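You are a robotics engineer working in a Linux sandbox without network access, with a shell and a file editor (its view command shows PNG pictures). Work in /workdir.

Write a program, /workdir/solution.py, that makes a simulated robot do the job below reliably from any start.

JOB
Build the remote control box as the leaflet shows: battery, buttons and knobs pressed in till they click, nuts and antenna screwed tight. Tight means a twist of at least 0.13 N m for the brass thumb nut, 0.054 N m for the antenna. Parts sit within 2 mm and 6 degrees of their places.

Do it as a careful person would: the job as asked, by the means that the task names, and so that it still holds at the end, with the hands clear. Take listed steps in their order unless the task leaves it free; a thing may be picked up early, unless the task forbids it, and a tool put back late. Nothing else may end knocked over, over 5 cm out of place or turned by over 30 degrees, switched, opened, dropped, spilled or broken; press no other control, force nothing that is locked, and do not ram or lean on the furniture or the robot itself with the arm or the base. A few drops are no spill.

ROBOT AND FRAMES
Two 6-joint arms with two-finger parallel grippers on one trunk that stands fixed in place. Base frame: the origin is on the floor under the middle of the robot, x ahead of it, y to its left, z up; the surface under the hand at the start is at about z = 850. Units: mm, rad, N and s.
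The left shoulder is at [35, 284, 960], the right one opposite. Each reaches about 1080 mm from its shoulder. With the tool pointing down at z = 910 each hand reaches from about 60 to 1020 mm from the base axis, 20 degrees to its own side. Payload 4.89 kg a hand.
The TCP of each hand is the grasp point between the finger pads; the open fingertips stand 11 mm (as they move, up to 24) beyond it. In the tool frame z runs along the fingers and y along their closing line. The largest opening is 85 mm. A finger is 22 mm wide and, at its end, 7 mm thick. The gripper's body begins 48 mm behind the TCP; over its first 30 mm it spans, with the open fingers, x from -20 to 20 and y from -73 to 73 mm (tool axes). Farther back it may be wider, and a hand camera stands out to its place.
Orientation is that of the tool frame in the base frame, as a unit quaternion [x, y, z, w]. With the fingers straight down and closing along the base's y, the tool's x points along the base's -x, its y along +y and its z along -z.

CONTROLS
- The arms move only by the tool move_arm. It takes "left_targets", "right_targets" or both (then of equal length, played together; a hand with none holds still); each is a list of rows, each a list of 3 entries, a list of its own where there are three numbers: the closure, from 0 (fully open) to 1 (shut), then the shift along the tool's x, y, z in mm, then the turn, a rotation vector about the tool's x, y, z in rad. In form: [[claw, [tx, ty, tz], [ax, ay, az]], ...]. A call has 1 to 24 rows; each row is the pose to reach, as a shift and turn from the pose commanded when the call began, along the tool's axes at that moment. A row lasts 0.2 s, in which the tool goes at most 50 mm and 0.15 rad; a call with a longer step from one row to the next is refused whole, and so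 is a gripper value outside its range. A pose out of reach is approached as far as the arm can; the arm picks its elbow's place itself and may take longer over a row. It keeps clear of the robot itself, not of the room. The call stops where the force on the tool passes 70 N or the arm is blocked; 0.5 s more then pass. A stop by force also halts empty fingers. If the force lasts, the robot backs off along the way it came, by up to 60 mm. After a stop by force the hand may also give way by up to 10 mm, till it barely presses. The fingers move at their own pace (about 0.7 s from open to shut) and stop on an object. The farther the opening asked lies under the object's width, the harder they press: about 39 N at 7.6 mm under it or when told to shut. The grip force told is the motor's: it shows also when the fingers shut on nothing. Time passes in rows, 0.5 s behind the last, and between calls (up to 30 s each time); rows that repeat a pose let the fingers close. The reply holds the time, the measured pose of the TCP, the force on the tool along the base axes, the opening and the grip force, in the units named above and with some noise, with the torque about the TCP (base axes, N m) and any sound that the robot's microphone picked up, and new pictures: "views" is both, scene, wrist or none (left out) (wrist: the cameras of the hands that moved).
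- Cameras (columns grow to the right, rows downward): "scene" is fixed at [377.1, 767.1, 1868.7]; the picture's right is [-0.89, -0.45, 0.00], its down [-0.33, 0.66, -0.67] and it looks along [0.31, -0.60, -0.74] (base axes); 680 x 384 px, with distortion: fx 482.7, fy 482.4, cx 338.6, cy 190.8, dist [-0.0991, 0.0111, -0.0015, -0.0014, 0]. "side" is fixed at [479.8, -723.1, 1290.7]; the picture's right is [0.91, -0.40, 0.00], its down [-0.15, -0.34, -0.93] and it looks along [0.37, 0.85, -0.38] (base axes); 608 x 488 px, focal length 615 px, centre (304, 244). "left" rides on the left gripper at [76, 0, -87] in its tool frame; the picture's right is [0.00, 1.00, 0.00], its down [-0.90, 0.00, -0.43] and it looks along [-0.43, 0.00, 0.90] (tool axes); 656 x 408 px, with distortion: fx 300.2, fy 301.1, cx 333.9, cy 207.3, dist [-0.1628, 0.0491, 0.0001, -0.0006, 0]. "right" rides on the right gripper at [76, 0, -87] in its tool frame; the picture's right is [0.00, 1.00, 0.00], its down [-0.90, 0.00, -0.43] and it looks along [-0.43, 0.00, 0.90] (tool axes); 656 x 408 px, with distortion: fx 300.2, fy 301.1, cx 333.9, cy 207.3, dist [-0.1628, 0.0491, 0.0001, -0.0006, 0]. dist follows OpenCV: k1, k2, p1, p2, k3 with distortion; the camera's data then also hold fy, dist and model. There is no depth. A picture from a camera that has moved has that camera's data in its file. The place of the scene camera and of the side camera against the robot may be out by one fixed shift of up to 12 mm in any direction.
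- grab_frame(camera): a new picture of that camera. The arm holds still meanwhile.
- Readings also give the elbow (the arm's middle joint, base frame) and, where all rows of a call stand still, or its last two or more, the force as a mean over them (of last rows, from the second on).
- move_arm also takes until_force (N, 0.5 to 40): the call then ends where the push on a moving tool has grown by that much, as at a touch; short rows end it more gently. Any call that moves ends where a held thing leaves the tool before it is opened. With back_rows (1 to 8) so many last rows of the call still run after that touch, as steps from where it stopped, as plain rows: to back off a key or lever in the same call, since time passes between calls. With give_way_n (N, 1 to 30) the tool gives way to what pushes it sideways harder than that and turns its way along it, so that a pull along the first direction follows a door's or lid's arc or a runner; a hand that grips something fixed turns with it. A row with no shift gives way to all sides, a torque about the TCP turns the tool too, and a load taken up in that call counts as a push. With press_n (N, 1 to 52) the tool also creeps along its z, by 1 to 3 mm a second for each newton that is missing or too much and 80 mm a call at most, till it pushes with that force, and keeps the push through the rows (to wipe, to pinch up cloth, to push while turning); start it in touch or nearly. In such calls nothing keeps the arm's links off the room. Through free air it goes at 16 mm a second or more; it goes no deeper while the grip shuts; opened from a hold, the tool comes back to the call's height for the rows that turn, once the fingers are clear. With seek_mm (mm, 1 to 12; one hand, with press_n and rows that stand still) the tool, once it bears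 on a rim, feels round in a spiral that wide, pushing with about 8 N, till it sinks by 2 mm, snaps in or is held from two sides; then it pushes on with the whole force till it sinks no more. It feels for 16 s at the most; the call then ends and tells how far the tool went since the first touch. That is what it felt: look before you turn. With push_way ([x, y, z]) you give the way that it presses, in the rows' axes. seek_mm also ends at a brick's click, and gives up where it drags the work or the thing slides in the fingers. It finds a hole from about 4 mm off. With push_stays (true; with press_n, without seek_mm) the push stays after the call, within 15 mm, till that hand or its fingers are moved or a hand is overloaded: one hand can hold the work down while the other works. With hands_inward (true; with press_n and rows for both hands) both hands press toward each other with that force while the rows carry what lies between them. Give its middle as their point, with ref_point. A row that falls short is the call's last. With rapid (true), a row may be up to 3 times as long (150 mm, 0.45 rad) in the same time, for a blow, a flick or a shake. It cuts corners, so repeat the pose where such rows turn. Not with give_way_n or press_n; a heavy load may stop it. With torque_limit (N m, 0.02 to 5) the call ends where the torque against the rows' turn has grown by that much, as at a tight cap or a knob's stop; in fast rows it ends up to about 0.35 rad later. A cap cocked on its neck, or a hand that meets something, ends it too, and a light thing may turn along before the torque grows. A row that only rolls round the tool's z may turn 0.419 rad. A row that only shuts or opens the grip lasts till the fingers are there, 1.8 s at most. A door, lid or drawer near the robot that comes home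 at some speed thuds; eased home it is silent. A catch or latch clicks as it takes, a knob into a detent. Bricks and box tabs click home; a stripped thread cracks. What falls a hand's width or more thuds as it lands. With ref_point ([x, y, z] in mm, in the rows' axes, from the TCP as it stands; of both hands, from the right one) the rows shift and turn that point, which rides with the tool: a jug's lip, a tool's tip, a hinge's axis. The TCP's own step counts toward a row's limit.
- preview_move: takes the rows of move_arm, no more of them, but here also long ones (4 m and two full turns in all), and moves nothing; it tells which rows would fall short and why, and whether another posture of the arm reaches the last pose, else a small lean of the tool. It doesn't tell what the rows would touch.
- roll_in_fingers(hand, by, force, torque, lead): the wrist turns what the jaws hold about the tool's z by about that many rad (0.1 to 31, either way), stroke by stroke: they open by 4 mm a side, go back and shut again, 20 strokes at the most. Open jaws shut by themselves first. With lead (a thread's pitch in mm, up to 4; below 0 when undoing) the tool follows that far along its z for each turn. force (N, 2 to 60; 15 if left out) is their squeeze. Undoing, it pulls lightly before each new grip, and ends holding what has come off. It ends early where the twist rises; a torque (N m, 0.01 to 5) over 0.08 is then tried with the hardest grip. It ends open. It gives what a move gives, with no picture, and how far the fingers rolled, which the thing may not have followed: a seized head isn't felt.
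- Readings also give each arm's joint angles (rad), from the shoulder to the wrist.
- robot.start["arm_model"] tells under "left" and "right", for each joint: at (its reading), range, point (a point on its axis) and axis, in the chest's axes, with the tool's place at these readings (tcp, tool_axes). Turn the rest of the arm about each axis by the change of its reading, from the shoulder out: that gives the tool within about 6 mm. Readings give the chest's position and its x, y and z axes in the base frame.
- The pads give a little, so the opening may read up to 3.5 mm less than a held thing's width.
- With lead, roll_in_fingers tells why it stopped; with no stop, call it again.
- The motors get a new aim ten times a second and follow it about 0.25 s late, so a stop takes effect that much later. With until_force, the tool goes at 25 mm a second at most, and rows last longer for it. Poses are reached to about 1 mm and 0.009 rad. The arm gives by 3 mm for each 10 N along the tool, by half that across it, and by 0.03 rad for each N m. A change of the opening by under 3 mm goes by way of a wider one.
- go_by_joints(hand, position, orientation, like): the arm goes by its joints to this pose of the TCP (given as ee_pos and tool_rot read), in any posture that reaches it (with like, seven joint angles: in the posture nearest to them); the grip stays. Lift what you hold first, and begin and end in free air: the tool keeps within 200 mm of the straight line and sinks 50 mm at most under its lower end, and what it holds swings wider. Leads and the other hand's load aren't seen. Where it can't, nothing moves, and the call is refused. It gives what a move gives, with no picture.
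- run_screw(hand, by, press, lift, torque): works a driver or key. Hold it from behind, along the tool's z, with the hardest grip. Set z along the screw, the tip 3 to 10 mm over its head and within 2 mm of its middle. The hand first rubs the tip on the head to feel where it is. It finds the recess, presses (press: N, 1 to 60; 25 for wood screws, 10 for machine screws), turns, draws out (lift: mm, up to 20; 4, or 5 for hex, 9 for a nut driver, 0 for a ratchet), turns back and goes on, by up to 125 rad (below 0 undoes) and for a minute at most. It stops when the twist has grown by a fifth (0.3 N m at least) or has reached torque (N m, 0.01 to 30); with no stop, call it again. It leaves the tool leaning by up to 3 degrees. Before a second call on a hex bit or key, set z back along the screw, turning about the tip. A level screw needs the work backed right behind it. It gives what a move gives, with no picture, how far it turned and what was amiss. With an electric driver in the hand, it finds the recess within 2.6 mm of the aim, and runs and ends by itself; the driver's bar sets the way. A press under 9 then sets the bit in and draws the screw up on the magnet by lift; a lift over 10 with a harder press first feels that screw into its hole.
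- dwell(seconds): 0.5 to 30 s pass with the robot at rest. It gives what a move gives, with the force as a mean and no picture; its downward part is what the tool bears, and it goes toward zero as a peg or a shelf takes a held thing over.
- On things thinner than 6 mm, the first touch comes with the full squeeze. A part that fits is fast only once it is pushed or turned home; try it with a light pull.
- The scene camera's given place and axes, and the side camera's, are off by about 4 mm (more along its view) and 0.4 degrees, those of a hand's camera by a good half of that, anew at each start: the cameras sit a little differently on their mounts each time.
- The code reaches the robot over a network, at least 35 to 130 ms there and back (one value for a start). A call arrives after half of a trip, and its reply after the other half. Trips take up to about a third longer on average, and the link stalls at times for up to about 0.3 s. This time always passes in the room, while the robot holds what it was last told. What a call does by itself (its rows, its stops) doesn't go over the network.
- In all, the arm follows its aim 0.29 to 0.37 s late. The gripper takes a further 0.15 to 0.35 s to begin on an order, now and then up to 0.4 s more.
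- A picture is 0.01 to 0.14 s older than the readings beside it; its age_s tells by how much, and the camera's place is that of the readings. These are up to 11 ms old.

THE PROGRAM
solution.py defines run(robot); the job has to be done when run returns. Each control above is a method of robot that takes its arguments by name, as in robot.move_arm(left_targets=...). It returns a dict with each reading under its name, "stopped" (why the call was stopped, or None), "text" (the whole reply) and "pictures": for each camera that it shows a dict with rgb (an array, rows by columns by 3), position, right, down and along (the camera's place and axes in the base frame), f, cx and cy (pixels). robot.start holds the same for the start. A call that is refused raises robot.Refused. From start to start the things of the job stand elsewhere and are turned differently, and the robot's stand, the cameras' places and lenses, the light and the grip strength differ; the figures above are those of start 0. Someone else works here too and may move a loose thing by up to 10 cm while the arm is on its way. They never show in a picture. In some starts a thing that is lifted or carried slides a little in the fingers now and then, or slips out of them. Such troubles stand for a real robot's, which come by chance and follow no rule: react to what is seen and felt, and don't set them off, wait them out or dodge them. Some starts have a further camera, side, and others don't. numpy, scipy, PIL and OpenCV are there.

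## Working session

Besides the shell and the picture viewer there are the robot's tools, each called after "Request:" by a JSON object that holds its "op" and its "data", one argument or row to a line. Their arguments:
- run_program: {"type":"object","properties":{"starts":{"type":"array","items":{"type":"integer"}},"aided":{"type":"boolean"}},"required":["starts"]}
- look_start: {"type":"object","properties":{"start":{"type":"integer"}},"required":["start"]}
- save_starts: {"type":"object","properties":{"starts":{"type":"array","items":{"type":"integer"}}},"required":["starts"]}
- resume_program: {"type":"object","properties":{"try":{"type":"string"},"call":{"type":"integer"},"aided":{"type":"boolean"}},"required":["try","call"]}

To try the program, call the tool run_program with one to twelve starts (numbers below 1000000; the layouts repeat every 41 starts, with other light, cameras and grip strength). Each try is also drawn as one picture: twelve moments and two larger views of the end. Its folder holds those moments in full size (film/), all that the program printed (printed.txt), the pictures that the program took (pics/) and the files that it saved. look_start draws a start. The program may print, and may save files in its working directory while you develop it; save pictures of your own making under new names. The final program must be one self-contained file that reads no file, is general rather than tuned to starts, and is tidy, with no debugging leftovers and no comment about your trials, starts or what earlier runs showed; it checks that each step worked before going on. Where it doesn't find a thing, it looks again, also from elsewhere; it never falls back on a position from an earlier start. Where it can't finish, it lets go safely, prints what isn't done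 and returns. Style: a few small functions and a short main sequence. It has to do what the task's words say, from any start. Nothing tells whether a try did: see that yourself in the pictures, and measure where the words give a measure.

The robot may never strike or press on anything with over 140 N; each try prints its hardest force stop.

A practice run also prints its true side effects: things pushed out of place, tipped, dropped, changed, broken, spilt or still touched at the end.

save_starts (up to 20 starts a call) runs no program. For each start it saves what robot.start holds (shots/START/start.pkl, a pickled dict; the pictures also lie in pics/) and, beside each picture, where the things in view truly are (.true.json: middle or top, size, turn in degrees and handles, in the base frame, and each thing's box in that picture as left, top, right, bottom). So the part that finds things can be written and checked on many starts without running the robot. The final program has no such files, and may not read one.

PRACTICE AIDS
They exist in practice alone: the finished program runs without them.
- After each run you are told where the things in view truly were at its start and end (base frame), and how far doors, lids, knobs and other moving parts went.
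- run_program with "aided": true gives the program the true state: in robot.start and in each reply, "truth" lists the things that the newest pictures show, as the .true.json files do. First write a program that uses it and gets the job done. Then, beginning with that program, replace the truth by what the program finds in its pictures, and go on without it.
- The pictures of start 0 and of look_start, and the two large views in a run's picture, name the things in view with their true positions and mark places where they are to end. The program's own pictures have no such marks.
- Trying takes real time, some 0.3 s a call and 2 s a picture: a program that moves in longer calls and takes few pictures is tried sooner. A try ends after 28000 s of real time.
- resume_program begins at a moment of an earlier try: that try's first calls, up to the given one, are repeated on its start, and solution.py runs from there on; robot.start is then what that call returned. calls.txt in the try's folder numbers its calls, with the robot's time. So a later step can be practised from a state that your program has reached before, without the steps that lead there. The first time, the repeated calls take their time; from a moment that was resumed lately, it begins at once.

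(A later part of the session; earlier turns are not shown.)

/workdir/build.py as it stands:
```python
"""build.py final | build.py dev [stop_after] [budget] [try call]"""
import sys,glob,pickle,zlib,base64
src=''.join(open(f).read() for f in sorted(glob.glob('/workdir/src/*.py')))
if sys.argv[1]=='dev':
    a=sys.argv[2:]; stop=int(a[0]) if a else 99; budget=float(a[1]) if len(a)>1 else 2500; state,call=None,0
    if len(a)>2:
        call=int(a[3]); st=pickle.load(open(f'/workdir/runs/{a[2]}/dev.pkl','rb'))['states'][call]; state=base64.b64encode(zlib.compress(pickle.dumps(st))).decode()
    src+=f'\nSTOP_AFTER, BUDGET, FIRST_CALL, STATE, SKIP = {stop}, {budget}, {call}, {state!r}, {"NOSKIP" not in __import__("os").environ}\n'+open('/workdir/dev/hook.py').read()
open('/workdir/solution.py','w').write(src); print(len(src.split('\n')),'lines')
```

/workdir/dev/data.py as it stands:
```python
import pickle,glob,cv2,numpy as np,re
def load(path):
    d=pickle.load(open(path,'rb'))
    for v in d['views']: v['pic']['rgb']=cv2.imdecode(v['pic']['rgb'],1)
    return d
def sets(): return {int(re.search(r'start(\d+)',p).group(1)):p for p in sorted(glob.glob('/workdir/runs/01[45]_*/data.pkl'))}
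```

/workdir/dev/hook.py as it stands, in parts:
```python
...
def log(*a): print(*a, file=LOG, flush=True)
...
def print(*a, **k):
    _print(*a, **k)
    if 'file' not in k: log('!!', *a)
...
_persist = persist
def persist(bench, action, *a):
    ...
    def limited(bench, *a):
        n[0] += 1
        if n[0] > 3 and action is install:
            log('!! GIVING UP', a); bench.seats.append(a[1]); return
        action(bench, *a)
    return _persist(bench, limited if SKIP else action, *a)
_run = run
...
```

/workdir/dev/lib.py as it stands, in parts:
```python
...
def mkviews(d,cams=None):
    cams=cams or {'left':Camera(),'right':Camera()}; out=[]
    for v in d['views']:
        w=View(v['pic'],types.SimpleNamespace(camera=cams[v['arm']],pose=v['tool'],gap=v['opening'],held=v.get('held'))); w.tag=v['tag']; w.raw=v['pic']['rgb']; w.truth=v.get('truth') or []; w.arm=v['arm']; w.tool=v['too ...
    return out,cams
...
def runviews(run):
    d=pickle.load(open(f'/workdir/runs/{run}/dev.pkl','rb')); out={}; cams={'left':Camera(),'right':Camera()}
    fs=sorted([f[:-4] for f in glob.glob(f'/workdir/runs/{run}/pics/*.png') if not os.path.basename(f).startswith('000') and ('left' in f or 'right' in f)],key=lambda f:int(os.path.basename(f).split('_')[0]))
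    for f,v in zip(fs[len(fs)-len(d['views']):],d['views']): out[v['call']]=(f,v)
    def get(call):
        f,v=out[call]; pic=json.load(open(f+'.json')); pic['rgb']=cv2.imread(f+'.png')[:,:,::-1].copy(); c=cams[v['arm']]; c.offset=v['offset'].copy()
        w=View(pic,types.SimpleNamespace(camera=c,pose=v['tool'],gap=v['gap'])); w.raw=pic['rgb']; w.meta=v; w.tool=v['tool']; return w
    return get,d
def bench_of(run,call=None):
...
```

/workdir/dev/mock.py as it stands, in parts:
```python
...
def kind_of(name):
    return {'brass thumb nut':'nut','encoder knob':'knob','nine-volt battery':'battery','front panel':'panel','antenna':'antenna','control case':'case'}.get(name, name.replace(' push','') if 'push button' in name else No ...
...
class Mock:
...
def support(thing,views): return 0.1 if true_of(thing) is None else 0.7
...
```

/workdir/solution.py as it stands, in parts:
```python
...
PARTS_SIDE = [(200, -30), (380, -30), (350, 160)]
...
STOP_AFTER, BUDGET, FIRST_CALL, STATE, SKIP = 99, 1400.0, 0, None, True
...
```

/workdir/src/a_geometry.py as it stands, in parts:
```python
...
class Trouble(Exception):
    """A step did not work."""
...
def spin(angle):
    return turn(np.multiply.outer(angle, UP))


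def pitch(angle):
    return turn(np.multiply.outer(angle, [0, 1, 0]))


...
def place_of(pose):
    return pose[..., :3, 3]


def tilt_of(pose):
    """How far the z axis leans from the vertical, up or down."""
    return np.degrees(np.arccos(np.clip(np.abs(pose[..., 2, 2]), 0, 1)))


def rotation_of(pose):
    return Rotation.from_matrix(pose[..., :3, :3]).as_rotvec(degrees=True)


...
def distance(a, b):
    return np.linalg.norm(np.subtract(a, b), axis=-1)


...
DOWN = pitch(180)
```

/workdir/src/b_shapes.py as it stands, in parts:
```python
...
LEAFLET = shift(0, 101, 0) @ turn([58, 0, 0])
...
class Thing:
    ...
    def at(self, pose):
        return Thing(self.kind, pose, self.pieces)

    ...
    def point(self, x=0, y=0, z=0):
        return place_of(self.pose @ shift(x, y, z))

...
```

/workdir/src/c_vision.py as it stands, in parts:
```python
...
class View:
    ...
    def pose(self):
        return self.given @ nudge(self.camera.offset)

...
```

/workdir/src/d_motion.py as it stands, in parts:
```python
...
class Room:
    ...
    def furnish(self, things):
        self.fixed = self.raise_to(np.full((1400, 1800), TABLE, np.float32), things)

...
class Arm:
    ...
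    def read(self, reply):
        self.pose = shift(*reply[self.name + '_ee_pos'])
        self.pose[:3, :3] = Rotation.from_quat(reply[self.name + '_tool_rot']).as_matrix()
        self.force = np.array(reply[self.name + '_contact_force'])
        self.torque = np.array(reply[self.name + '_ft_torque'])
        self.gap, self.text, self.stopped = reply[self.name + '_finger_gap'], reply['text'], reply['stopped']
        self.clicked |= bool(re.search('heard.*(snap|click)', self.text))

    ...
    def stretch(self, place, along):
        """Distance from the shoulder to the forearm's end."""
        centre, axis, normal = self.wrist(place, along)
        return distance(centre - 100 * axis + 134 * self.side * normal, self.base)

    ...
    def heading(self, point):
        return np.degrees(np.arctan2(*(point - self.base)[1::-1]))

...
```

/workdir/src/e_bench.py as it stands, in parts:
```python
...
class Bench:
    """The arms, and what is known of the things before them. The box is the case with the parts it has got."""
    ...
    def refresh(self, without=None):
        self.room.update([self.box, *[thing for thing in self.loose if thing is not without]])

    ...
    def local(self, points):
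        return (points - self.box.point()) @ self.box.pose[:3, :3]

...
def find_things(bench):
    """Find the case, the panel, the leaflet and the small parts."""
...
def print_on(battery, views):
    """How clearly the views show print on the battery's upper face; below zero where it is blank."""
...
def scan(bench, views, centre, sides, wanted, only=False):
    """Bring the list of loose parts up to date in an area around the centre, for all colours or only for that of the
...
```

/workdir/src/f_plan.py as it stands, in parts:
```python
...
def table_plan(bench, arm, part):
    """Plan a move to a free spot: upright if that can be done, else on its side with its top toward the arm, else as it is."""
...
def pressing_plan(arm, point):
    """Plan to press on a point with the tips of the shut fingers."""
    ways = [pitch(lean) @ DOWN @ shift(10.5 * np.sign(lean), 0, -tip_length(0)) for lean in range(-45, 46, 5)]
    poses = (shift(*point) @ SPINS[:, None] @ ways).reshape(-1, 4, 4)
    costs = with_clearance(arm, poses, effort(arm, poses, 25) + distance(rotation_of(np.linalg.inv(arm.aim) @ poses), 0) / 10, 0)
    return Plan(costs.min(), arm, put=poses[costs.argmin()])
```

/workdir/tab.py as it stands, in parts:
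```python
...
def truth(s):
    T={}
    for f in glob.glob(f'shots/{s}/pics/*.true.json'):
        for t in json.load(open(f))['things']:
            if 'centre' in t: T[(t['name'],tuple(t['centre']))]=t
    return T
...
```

```bash
cd /workdir; (timeout 1500 python3 dev/mock.py 27 20 38 3 4 8 21 > /tmp/mock1.txt 2>&1 &) ; cd dev; cat > t_rec.py <<'E'
from lib import *
import sys
cases=[('018_start33',(386,388,391),'blue push'),('018_start33',(402,404),'blue push'),('018_start33',(437,439,442),'red push'),('018_start27',(408,410),'yellow push'),
('018_start21',(46,48),'battery'),('018_start21',(26,28),'battery'),('018_start21',(72,),'battery'),('018_start3',(51,),'battery'),('018_start3',(70,),'battery')]
for run,calls,name in cases:
    get,d=runviews(run); cs=[v['call'] for v in d['views']]; calls=[min(cs,key=lambda k:abs(k-c)) for c in calls]
    V=[get(c) for c in calls]; b=bench_of(run,calls[0])
    T=[t for v in V for t in v.meta['truth'] if name in t['name']]
    if not T: print(run,calls,'no truth'); continue
    T=[min(T,key=lambda t:distance(t['centre'],place_of(V[-1].tool)))]
    t0=time.process_time(); kind=kind_of(T[0]['name']); b.loose=[x for x in b.loose if x.kind=='panel']
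    scan(b,V,np.array(T[0]['centre'],float),(70,70),kind)
    print(run,calls,name,'truth',b.local(np.array(T[0]['centre'])).round(0),'tilt',T[0].get('tilt'),f'cpu {time.process_time()-t0:.1f}')
    for p in b.loose:
        if p.kind=='panel': continue
        c=p.at(np.eye(4)).corners; mid=p.point(*(c.min(0)+c.max(0))/2)
        print('     ',p.kind,'err',(mid-T[0]['centre']).round(1),'tilt',round(np.degrees(np.arccos(np.clip(p.pose[2,2],-1,1)))),'sup',round(support(p,V),2),*(['print',round(print_on(p,V),2)] if p.kind=='battery' else []))
E
OMP_NUM_THREADS=1 python3 t_rec.py
```

```text
018_start33 [386, 388, 391] blue push truth [266. 169.  14.] tilt 180 cpu 10.8
      red button err [16.5 29.7 -1.5] tilt 85 sup 0.65
      blue button err [-0.6 -0.1 -0.3] tilt 180 sup 0.5
018_start33 [402, 404] blue push truth [266. 168.  14.] tilt 180 cpu 6.5
      red button err [17.5 29.9 -1.6] tilt 85 sup 0.63
      blue button err [-0.6  0.3 -0.3] tilt 180 sup 0.56
018_start33 [437, 439, 442] red push truth [233. 190.  13.] tilt 83 cpu 8.2
      red button err [-1.   0.2 -1.1] tilt 84 sup 0.61
      blue button err [-19.4 -29.9   0.7] tilt 180 sup 0.63
018_start27 [408, 410] yellow push truth [202. 210.  14.] tilt 180 cpu 2.2
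      yellow button err [ 0.4  0.  -0.3] tilt 180 sup 0.69
018_start21 [46, 48] battery truth [166. -36.  18.] tilt 180 cpu 4.7
      red button err [ 50.4 -18.7   4.7] tilt 0 sup 0.57
      battery err [ 1.2  0.9 -0.4] tilt 180 sup 0.68 print 0
      knob err [-27.6 -51.4  -1.1] tilt 0 sup 0.37
018_start21 [26, 28] battery truth [272. -57.  18.] tilt 0 cpu 5.2
      battery err [ 0.2 -1.7 -0.4] tilt 0 sup 0.7 print 0.58
      antenna err [ 60.1 -13.6  23.5] tilt 0 sup 0.74
      knob err [-5.9 54.3 -1.1] tilt 0 sup 0.41
018_start21 [72] battery truth [42. -5. 29.] tilt 180 cpu 1.5
      battery err [ 1.2 -1.5 -1.9] tilt 180 sup 0.63 print 0
018_start3 [51] battery truth [ 61. -28.  33.] tilt 92 cpu 2.0
      battery err [ 1.3  2.5 -7.7] tilt 97 sup 0.63 print 0
      nut err [ -0.1 -88.2 -18.2] tilt 0 sup 0.67
018_start3 [69] battery truth [ 61. -28.  33.] tilt 92 cpu 0.2
```

```bash
cd /workdir; ls runs | tr '\n' ' '; echo; ls runs/*/dev.pkl | tr '\n' ' '; cat /tmp/mock1.txt; cat dev/data.py; sed -n 1,48p dev/ds1.py | head -60
```

```text
002_start1 004_start21 005_start33 006_start10 006_start22 006_start33 006_start39 007_start33 008_start33 009_start33 010_start33 011_start33 012_start33 013_start0 013_start13 013_start14 013_start15 013_start21 013_start22 013_start27 013_start3 013_start30 013_start31 013_start4 013_start8 014_start30 015_start0 015_start14 015_start15 015_start21 015_start22 015_start27 015_start3 015_start4 015_start8 016_start0 016_start14 016_start33 016_start8 017_start0 017_start14 018_start0 018_start14 018_start21 018_start27 018_start3 018_start33 018_start4 018_start8 
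runs/016_start0/dev.pkl runs/016_start14/dev.pkl runs/016_start33/dev.pkl runs/016_start8/dev.pkl runs/018_start0/dev.pkl runs/018_start14/dev.pkl runs/018_start21/dev.pkl runs/018_start27/dev.pkl runs/018_start3/dev.pkl runs/018_start33/dev.pkl runs/018_start4/dev.pkl runs/018_start8/dev.pkl the box is built
== start 27 clock 676 calls 299 pics 63 cpu 42 not home []
import pickle,glob,cv2,numpy as np,re
def load(path):
    d=pickle.load(open(path,'rb'))
    for v in d['views']: v['pic']['rgb']=cv2.imdecode(v['pic']['rgb'],1)
    return d
def sets(): return {int(re.search(r'start(\d+)',p).group(1)):p for p in sorted(glob.glob('/workdir/runs/01[45]_*/data.pkl'))}
import pickle, time
LOG=open('log.txt','w')
def log(*a): print(*a,file=LOG,flush=True)
DATA=[]
class Thing:
    def __init__(s,kind,pose): s.kind,s.pose=kind,pose
class Camera: pass
class Spy:
    def __init__(s,robot): s.r=robot; s.start=robot.start; s.truth={}
    def move_arm(s,**k): s.last=s.r.move_arm(**k); return s.last
    def grab_frame(s,**k):
        s.last=s.r.grab_frame(**k)
        for t in s.last.get('truth',[]):
            if 'centre' in t: s.truth[(t['name'],tuple(np.round(np.array(t['centre']))))]=t
        return s.last
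TAG=['']
class View:
    def __init__(s,pic,arm):
        DATA.append(dict(tag=TAG[0],pic=pic,arm=arm.name,tool=arm.pose.copy(),opening=arm.gap,truth=arm.robot.last.get('truth')))
SHAPES={'bench':[(None,grid([-312,312],[-92,92],[0,9])),(None,np.vstack([grid([-230,255],[102,300],[0]),grid([-230,255],[290,300],[267])])),(None,grid([-265,265],[320,600],[0,355])),
  (None,grid([-95,95],[-58,58],[0,63])),(None,grid([-500,-355],[-70,50],[0,65])),(None,grid([-340,-100],[-160,100],[0,60])),(None,lathe((10,0),(10,75),at=(285,2)))]}
CASES=@CASES@
def run(robot):
    robot=Spy(robot); room=Room()
    key=tuple(round(v) for v in robot.start['left_ee_pos']); cx,cy,yaw,parts=CASES[key]
    C=shift(cx,cy,850)@spin(yaw); room.front=-C[:3,1]
    room.add(room.fixed,Thing('bench',C)); room.update([])
    L,R=Arm(robot,'left',room),Arm(robot,'right',room)
    def at(*p): return apply(C,[p])[0]
    try:
        R.park()
        TAG[0]='caseL'; L.look_at(at(0,0,30),130,[-50,0,50])
        TAG[0]='panelfar'; L.look_at(at(-210,-20,25),190,[0])
        TAG[0]='panel'; L.look_at(np.array([p for n,p in parts if 'panel' in n][0])-[0,0,8],120,[-50,0,50])
        L.park()
        TAG[0]='caseR'; R.look_at(at(0,0,30),130,[-50,0,50])
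        TAG[0]='survey'
        for p in ((200,-30),(380,-30),(350,160)): R.look_at(at(*p,10),200,[0])
        for n,p in parts:
            if 'panel' in n: continue
            TAG[0]=(n,p)
            try: R.look_at(np.array(p),90,[-45,45])
            except Trouble as e: log(n,p,e)
        R.park()
    finally:
        log('views',len(DATA))
        for d in DATA: d['pic']['rgb']=cv2.imencode('.png',d['pic']['rgb'])[1]
        pickle.dump(dict(views=DATA,case=C),open('data.pkl','wb'))
```

```bash
cd /workdir/dev; cat > t_print.py <<'E'
from lib import *
for s,p in sets().items():
    d=load(p); V,c=mkviews(d)
    try: PP=pickle.load(open('/workdir/dev/poses.pkl','rb'))[s]
    except KeyError: continue
    for n in c: c[n].offset,c[n].information=PP['cams'][n]
    b=Bench(types.SimpleNamespace(start=pickle.load(open(f'/workdir/shots/{s%40}/start.pkl','rb')))); b.furnish(PP['C'],[PP['C']@LEAFLET])
    S=[v for v in V if v.tag=='survey']; t0=time.process_time()
    spots=PARTS_SIDE; low, high = np.min(spots, 0) - 135, np.max(spots, 0) + 135
    scan(b,S,b.box.point(*(low + high) / 2), (high - low) / 2,None)
    T={tuple(t['centre']):t for v in V for t in v.truth if 'centre' in t and kind_of(t['name']) not in (None,'case','panel')}
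    out=[]
    for q in b.loose:
        cc=q.at(np.eye(4)).corners; mid=q.point(*(cc.min(0)+cc.max(0))/2); t=min(T.values(),key=lambda t:distance(t['centre'],mid)); tl=np.degrees(np.arccos(np.clip(q.pose[2,2],-1,1)))
        if kind_of(t['name'])!=q.kind or distance(t['centre'],mid)>4 or abs(tl-t.get('tilt',0))>8: out.append(f"{q.kind} T{tl:.0f} s{support(q,S):.2f} vs {t['name']} d{distance(t['centre'],mid):.0f} T{t.get('tilt')}")
    print(s,len(b.loose),f'cpu {time.process_time()-t0:.0f}',out,'survey print',[round(print_on(q,S),2) for q in b.loose if q.kind=='battery'],flush=True)
    for tag in dict.fromkeys(str(v.tag) for v in V if isinstance(v.tag,tuple)):
        W=[v for v in V if str(v.tag)==tag]; name,pt=W[0].tag; kind=kind_of(name); t0=time.process_time(); t=min([t for v in W for t in v.truth if 'centre' in t],key=lambda t:distance(t['centre'],pt))
        b.loose=[]; scan(b,W,np.array(pt,float),(70,70),kind); near=[q for q in b.loose if q.kind==kind and distance(q.middle,pt)<30]
        if not near: print('    MISSED',name,t.get('tilt')); continue
        q=near[0]; cc=q.at(np.eye(4)).corners; mid=q.point(*(cc.min(0)+cc.max(0))/2); tl=np.degrees(np.arccos(np.clip(q.pose[2,2],-1,1)))
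        if kind=='battery' or distance(mid,t['centre'])>2 or abs(tl-t.get('tilt',0))>3: print('    ',kind,(mid-t['centre']).round(1),f"T{tl:.0f} vs {t.get('tilt')} s{support(q,W):.2f} cpu {time.process_time()-t0:.1f}",*([round(print_on(q,W),2)] if kind=='battery' else []),flush=True)
E
OMP_NUM_THREADS=1 timeout 570 python3 t_print.py; cat /tmp/mock1.txt
```

```text
30 11 cpu 32 ['battery T83 s0.54 vs nine-volt battery d5 T21', 'nut T180 s0.67 vs brass thumb nut d0 T0'] survey print [np.float64(0.08)]
     battery [ 1.4  1.2 -0.1] T21 vs 21 s0.69 cpu 10.9 1.17
0 11 cpu 11 [] survey print [np.float64(0.58)]
     battery [ 2.  -1.3 -0.4] T0 vs 0 s0.72 cpu 3.5 1.1
14 10 cpu 22 [] survey print [np.float64(0.15)]
     battery [-0.4  0.4 -0.4] T0 vs 0 s0.63 cpu 1.8 0.84
15 11 cpu 17 ['nut T180 s0.54 vs brass thumb nut d4 T50', 'knob T0 s0.50 vs encoder knob d5 T25'] survey print [np.float64(1.41)]
     battery [ 0.6 -1.9 -0.4] T0 vs 0 s0.71 cpu 8.7 1.67
21 11 cpu 21 ['nut T180 s0.53 vs brass thumb nut d3 T19', 'nut T180 s0.68 vs brass thumb nut d2 T0', 'knob T180 s0.78 vs encoder knob d1 T0', 'knob T180 s0.80 vs encoder knob d1 T0'] survey print [np.float64(0.29)]
     battery [ 0.3 -2.  -0.4] T0 vs 0 s0.69 cpu 5.7 0.62
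22 11 cpu 15 ['knob T180 s0.56 vs encoder knob d2 T90'] survey print [np.float64(0.32)]
     battery [ 1.2 -0.  -0.4] T0 vs 0 s0.70 cpu 5.0 0.98
27 12 cpu 17 ['nut T180 s0.65 vs brass thumb nut d2 T0', 'knob T0 s0.33 vs nine-volt battery d20 T0'] survey print [np.float64(0.18)]
     battery [-0.  -1.6 -0.4] T0 vs 0 s0.56 cpu 5.7 0.93
3 11 cpu 20 [] survey print [np.float64(0.63)]
the box is built
== start 27 clock 676 calls 299 pics 63 cpu 42 not home []
the box is built
== start 20 clock 738 calls 297 pics 63 cpu 46 not home []
trouble: the blue button cannot be reached where it lies
trouble: the blue button cannot be reached where it lies
trouble: the blue button cannot be reached where it lies
trouble: the blue button cannot be reached where it lies
trouble: the blue button cannot be reached where it lies
trouble: the blue button cannot be reached where it lies
trouble: the blue button cannot be reached where it lies
not done: blue button, green button, red button, knob, knob, knob, antenna
== start 38 clock 562 calls 216 pics 71 cpu 136 not home ['green button', 'red button', 'blue button', 'knob', 'knob', 'knob', 'antenna']
the box is built
== start 3 clock 713 calls 300 pics 67 cpu 71 not home []
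the box is built
== start 4 clock 770 calls 321 pics 71 cpu 79 not home []
the box is built
== start 8 clock 756 calls 325 pics 71 cpu 62 not home []
the box is built
== start 21 clock 748 calls 317 pics 71 cpu 67 not home []
```

```bash
cd /workdir; cat > dev/t38.py <<'E'
import sys; sys.argv=['x']; sys.path[:0]=['/workdir/dev']
import mock as m; from mock import *
m.VERB=False; m.M=M=Mock(38); b=Bench(M); find_things(b)
print('box',b.box.point(),rotation_of(b.box.pose))
for t in b.loose: print(t.kind,t.point(),b.local(t.point()),round(float(tilt_of(t.pose))))
for t in tab.truth(38).values(): print(t['name'],t['centre'],t.get('tilt'))
p=[t for t in b.loose if t.kind=='blue button'][0]
b.refresh(without=p)
for arm in (b.left,b.right):
    print(arm.name,table_plan(b,arm,p).cost,pressing_plan(arm,p.point(0,0,27)).cost, [ (lean,round(float(arm.stretch(p.point(0,0,25),(spin(arm.heading(p.point()))@pitch(-lean)@DOWN)[:3,2])))) for lean in (0,15,30,45,60)])
E
python3 dev/t38.py
```

```text
box [847.1 -41.1 850. ] [  -0.   -0. -135.]
panel [996.  108.  876.5] [-210.7   -0.1   26.5] 0
battery [ 586.8 -232.3  857.7] [319.3 -48.8   7.7] 15
red button [ 760. -216.  859.] [185.3  62.1   9. ] 0
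green button [ 601. -334.  850.] [381.2  33.1   0. ] 0
blue button [ 836. -350.  850.] [226.3 210.6   0. ] 0
yellow button [ 795. -180.  859.] [135.1  61.4   9. ] 0
nut [ 750. -437.  850.] [348.6 211.3   0. ] 0
nut [ 692. -173.  859.] [203.  -16.4   9. ] 0
antenna [ 647. -244.  859.] [285.   2.   9.] 0
knob [ 670. -214.  859.] [247.5  -2.9   9. ] 0
knob [ 672. -299.  859.] [306.2  58.6   9. ] 0
knob [ 631. -281.  850.] [322.5  16.8   0. ] 0
front panel [996.0, 108.0, 884.0] 0
nine-volt battery [589.0, -234.0, 866.0] 15
brass thumb nut [750.0, -437.0, 856.0] 0
brass thumb nut [692.0, -173.0, 865.0] 0
green push button [601.0, -334.0, 864.0] 0
yellow push button [795.0, -180.0, 873.0] 0
red push button [760.0, -216.0, 873.0] 0
blue push button [836.0, -350.0, 864.0] 0
encoder knob [670.0, -214.0, 867.0] 0
encoder knob [672.0, -299.0, 867.0] 0
encoder knob [631.0, -281.0, 858.0] 0
antenna [647.0, -244.0, 892.0] 0
fifth-lowest-row far-right drawer [994.0, -441.0, 1112.0] None
motors drawer [997.0, -443.0, 1157.0] None
fourth-lowest-row far-right drawer [997.0, -443.0, 1067.0] None
proto drawer [1017.0, -422.0, 1200.0] None
left inf inf [(0, 997), (15, 933), (30, 879), (45, 841), (60, 825)]
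right inf inf [(0, 686), (15, 620), (30, 562), (45, 522), (60, 505)]
```

View /workdir/shots/38/pics/000_scene.png

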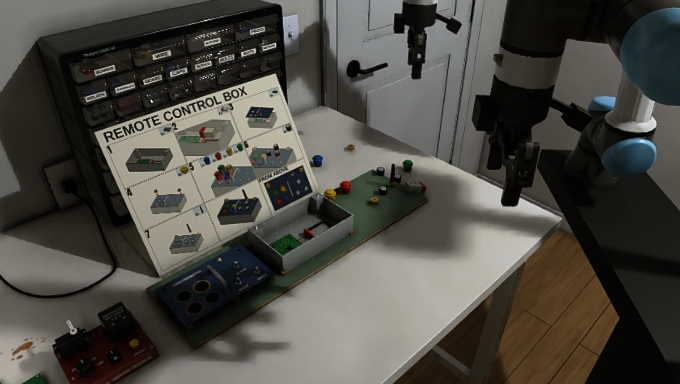

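```bash
cd /workdir; python3 - <<'E'
p='dev/hook.py'; s=open(p).read()
s=s.replace("""        action(bench, *a)
    return _persist(bench, limited if SKIP else action, *a)""","""        try: action(bench, *a)
        except (Trouble, bench.robot.Refused): raise
        except Exception: log('!! CRASH', traceback.format_exc()); raise Trouble('crash')
    return _persist(bench, limited, *a)""").replace("if n[0] > 3 and action is install:","if SKIP and n[0] > 3 and action is install:")
open(p,'w').write(s)
E
python3 build.py dev 99 1300
```

```text
1493 lines
```

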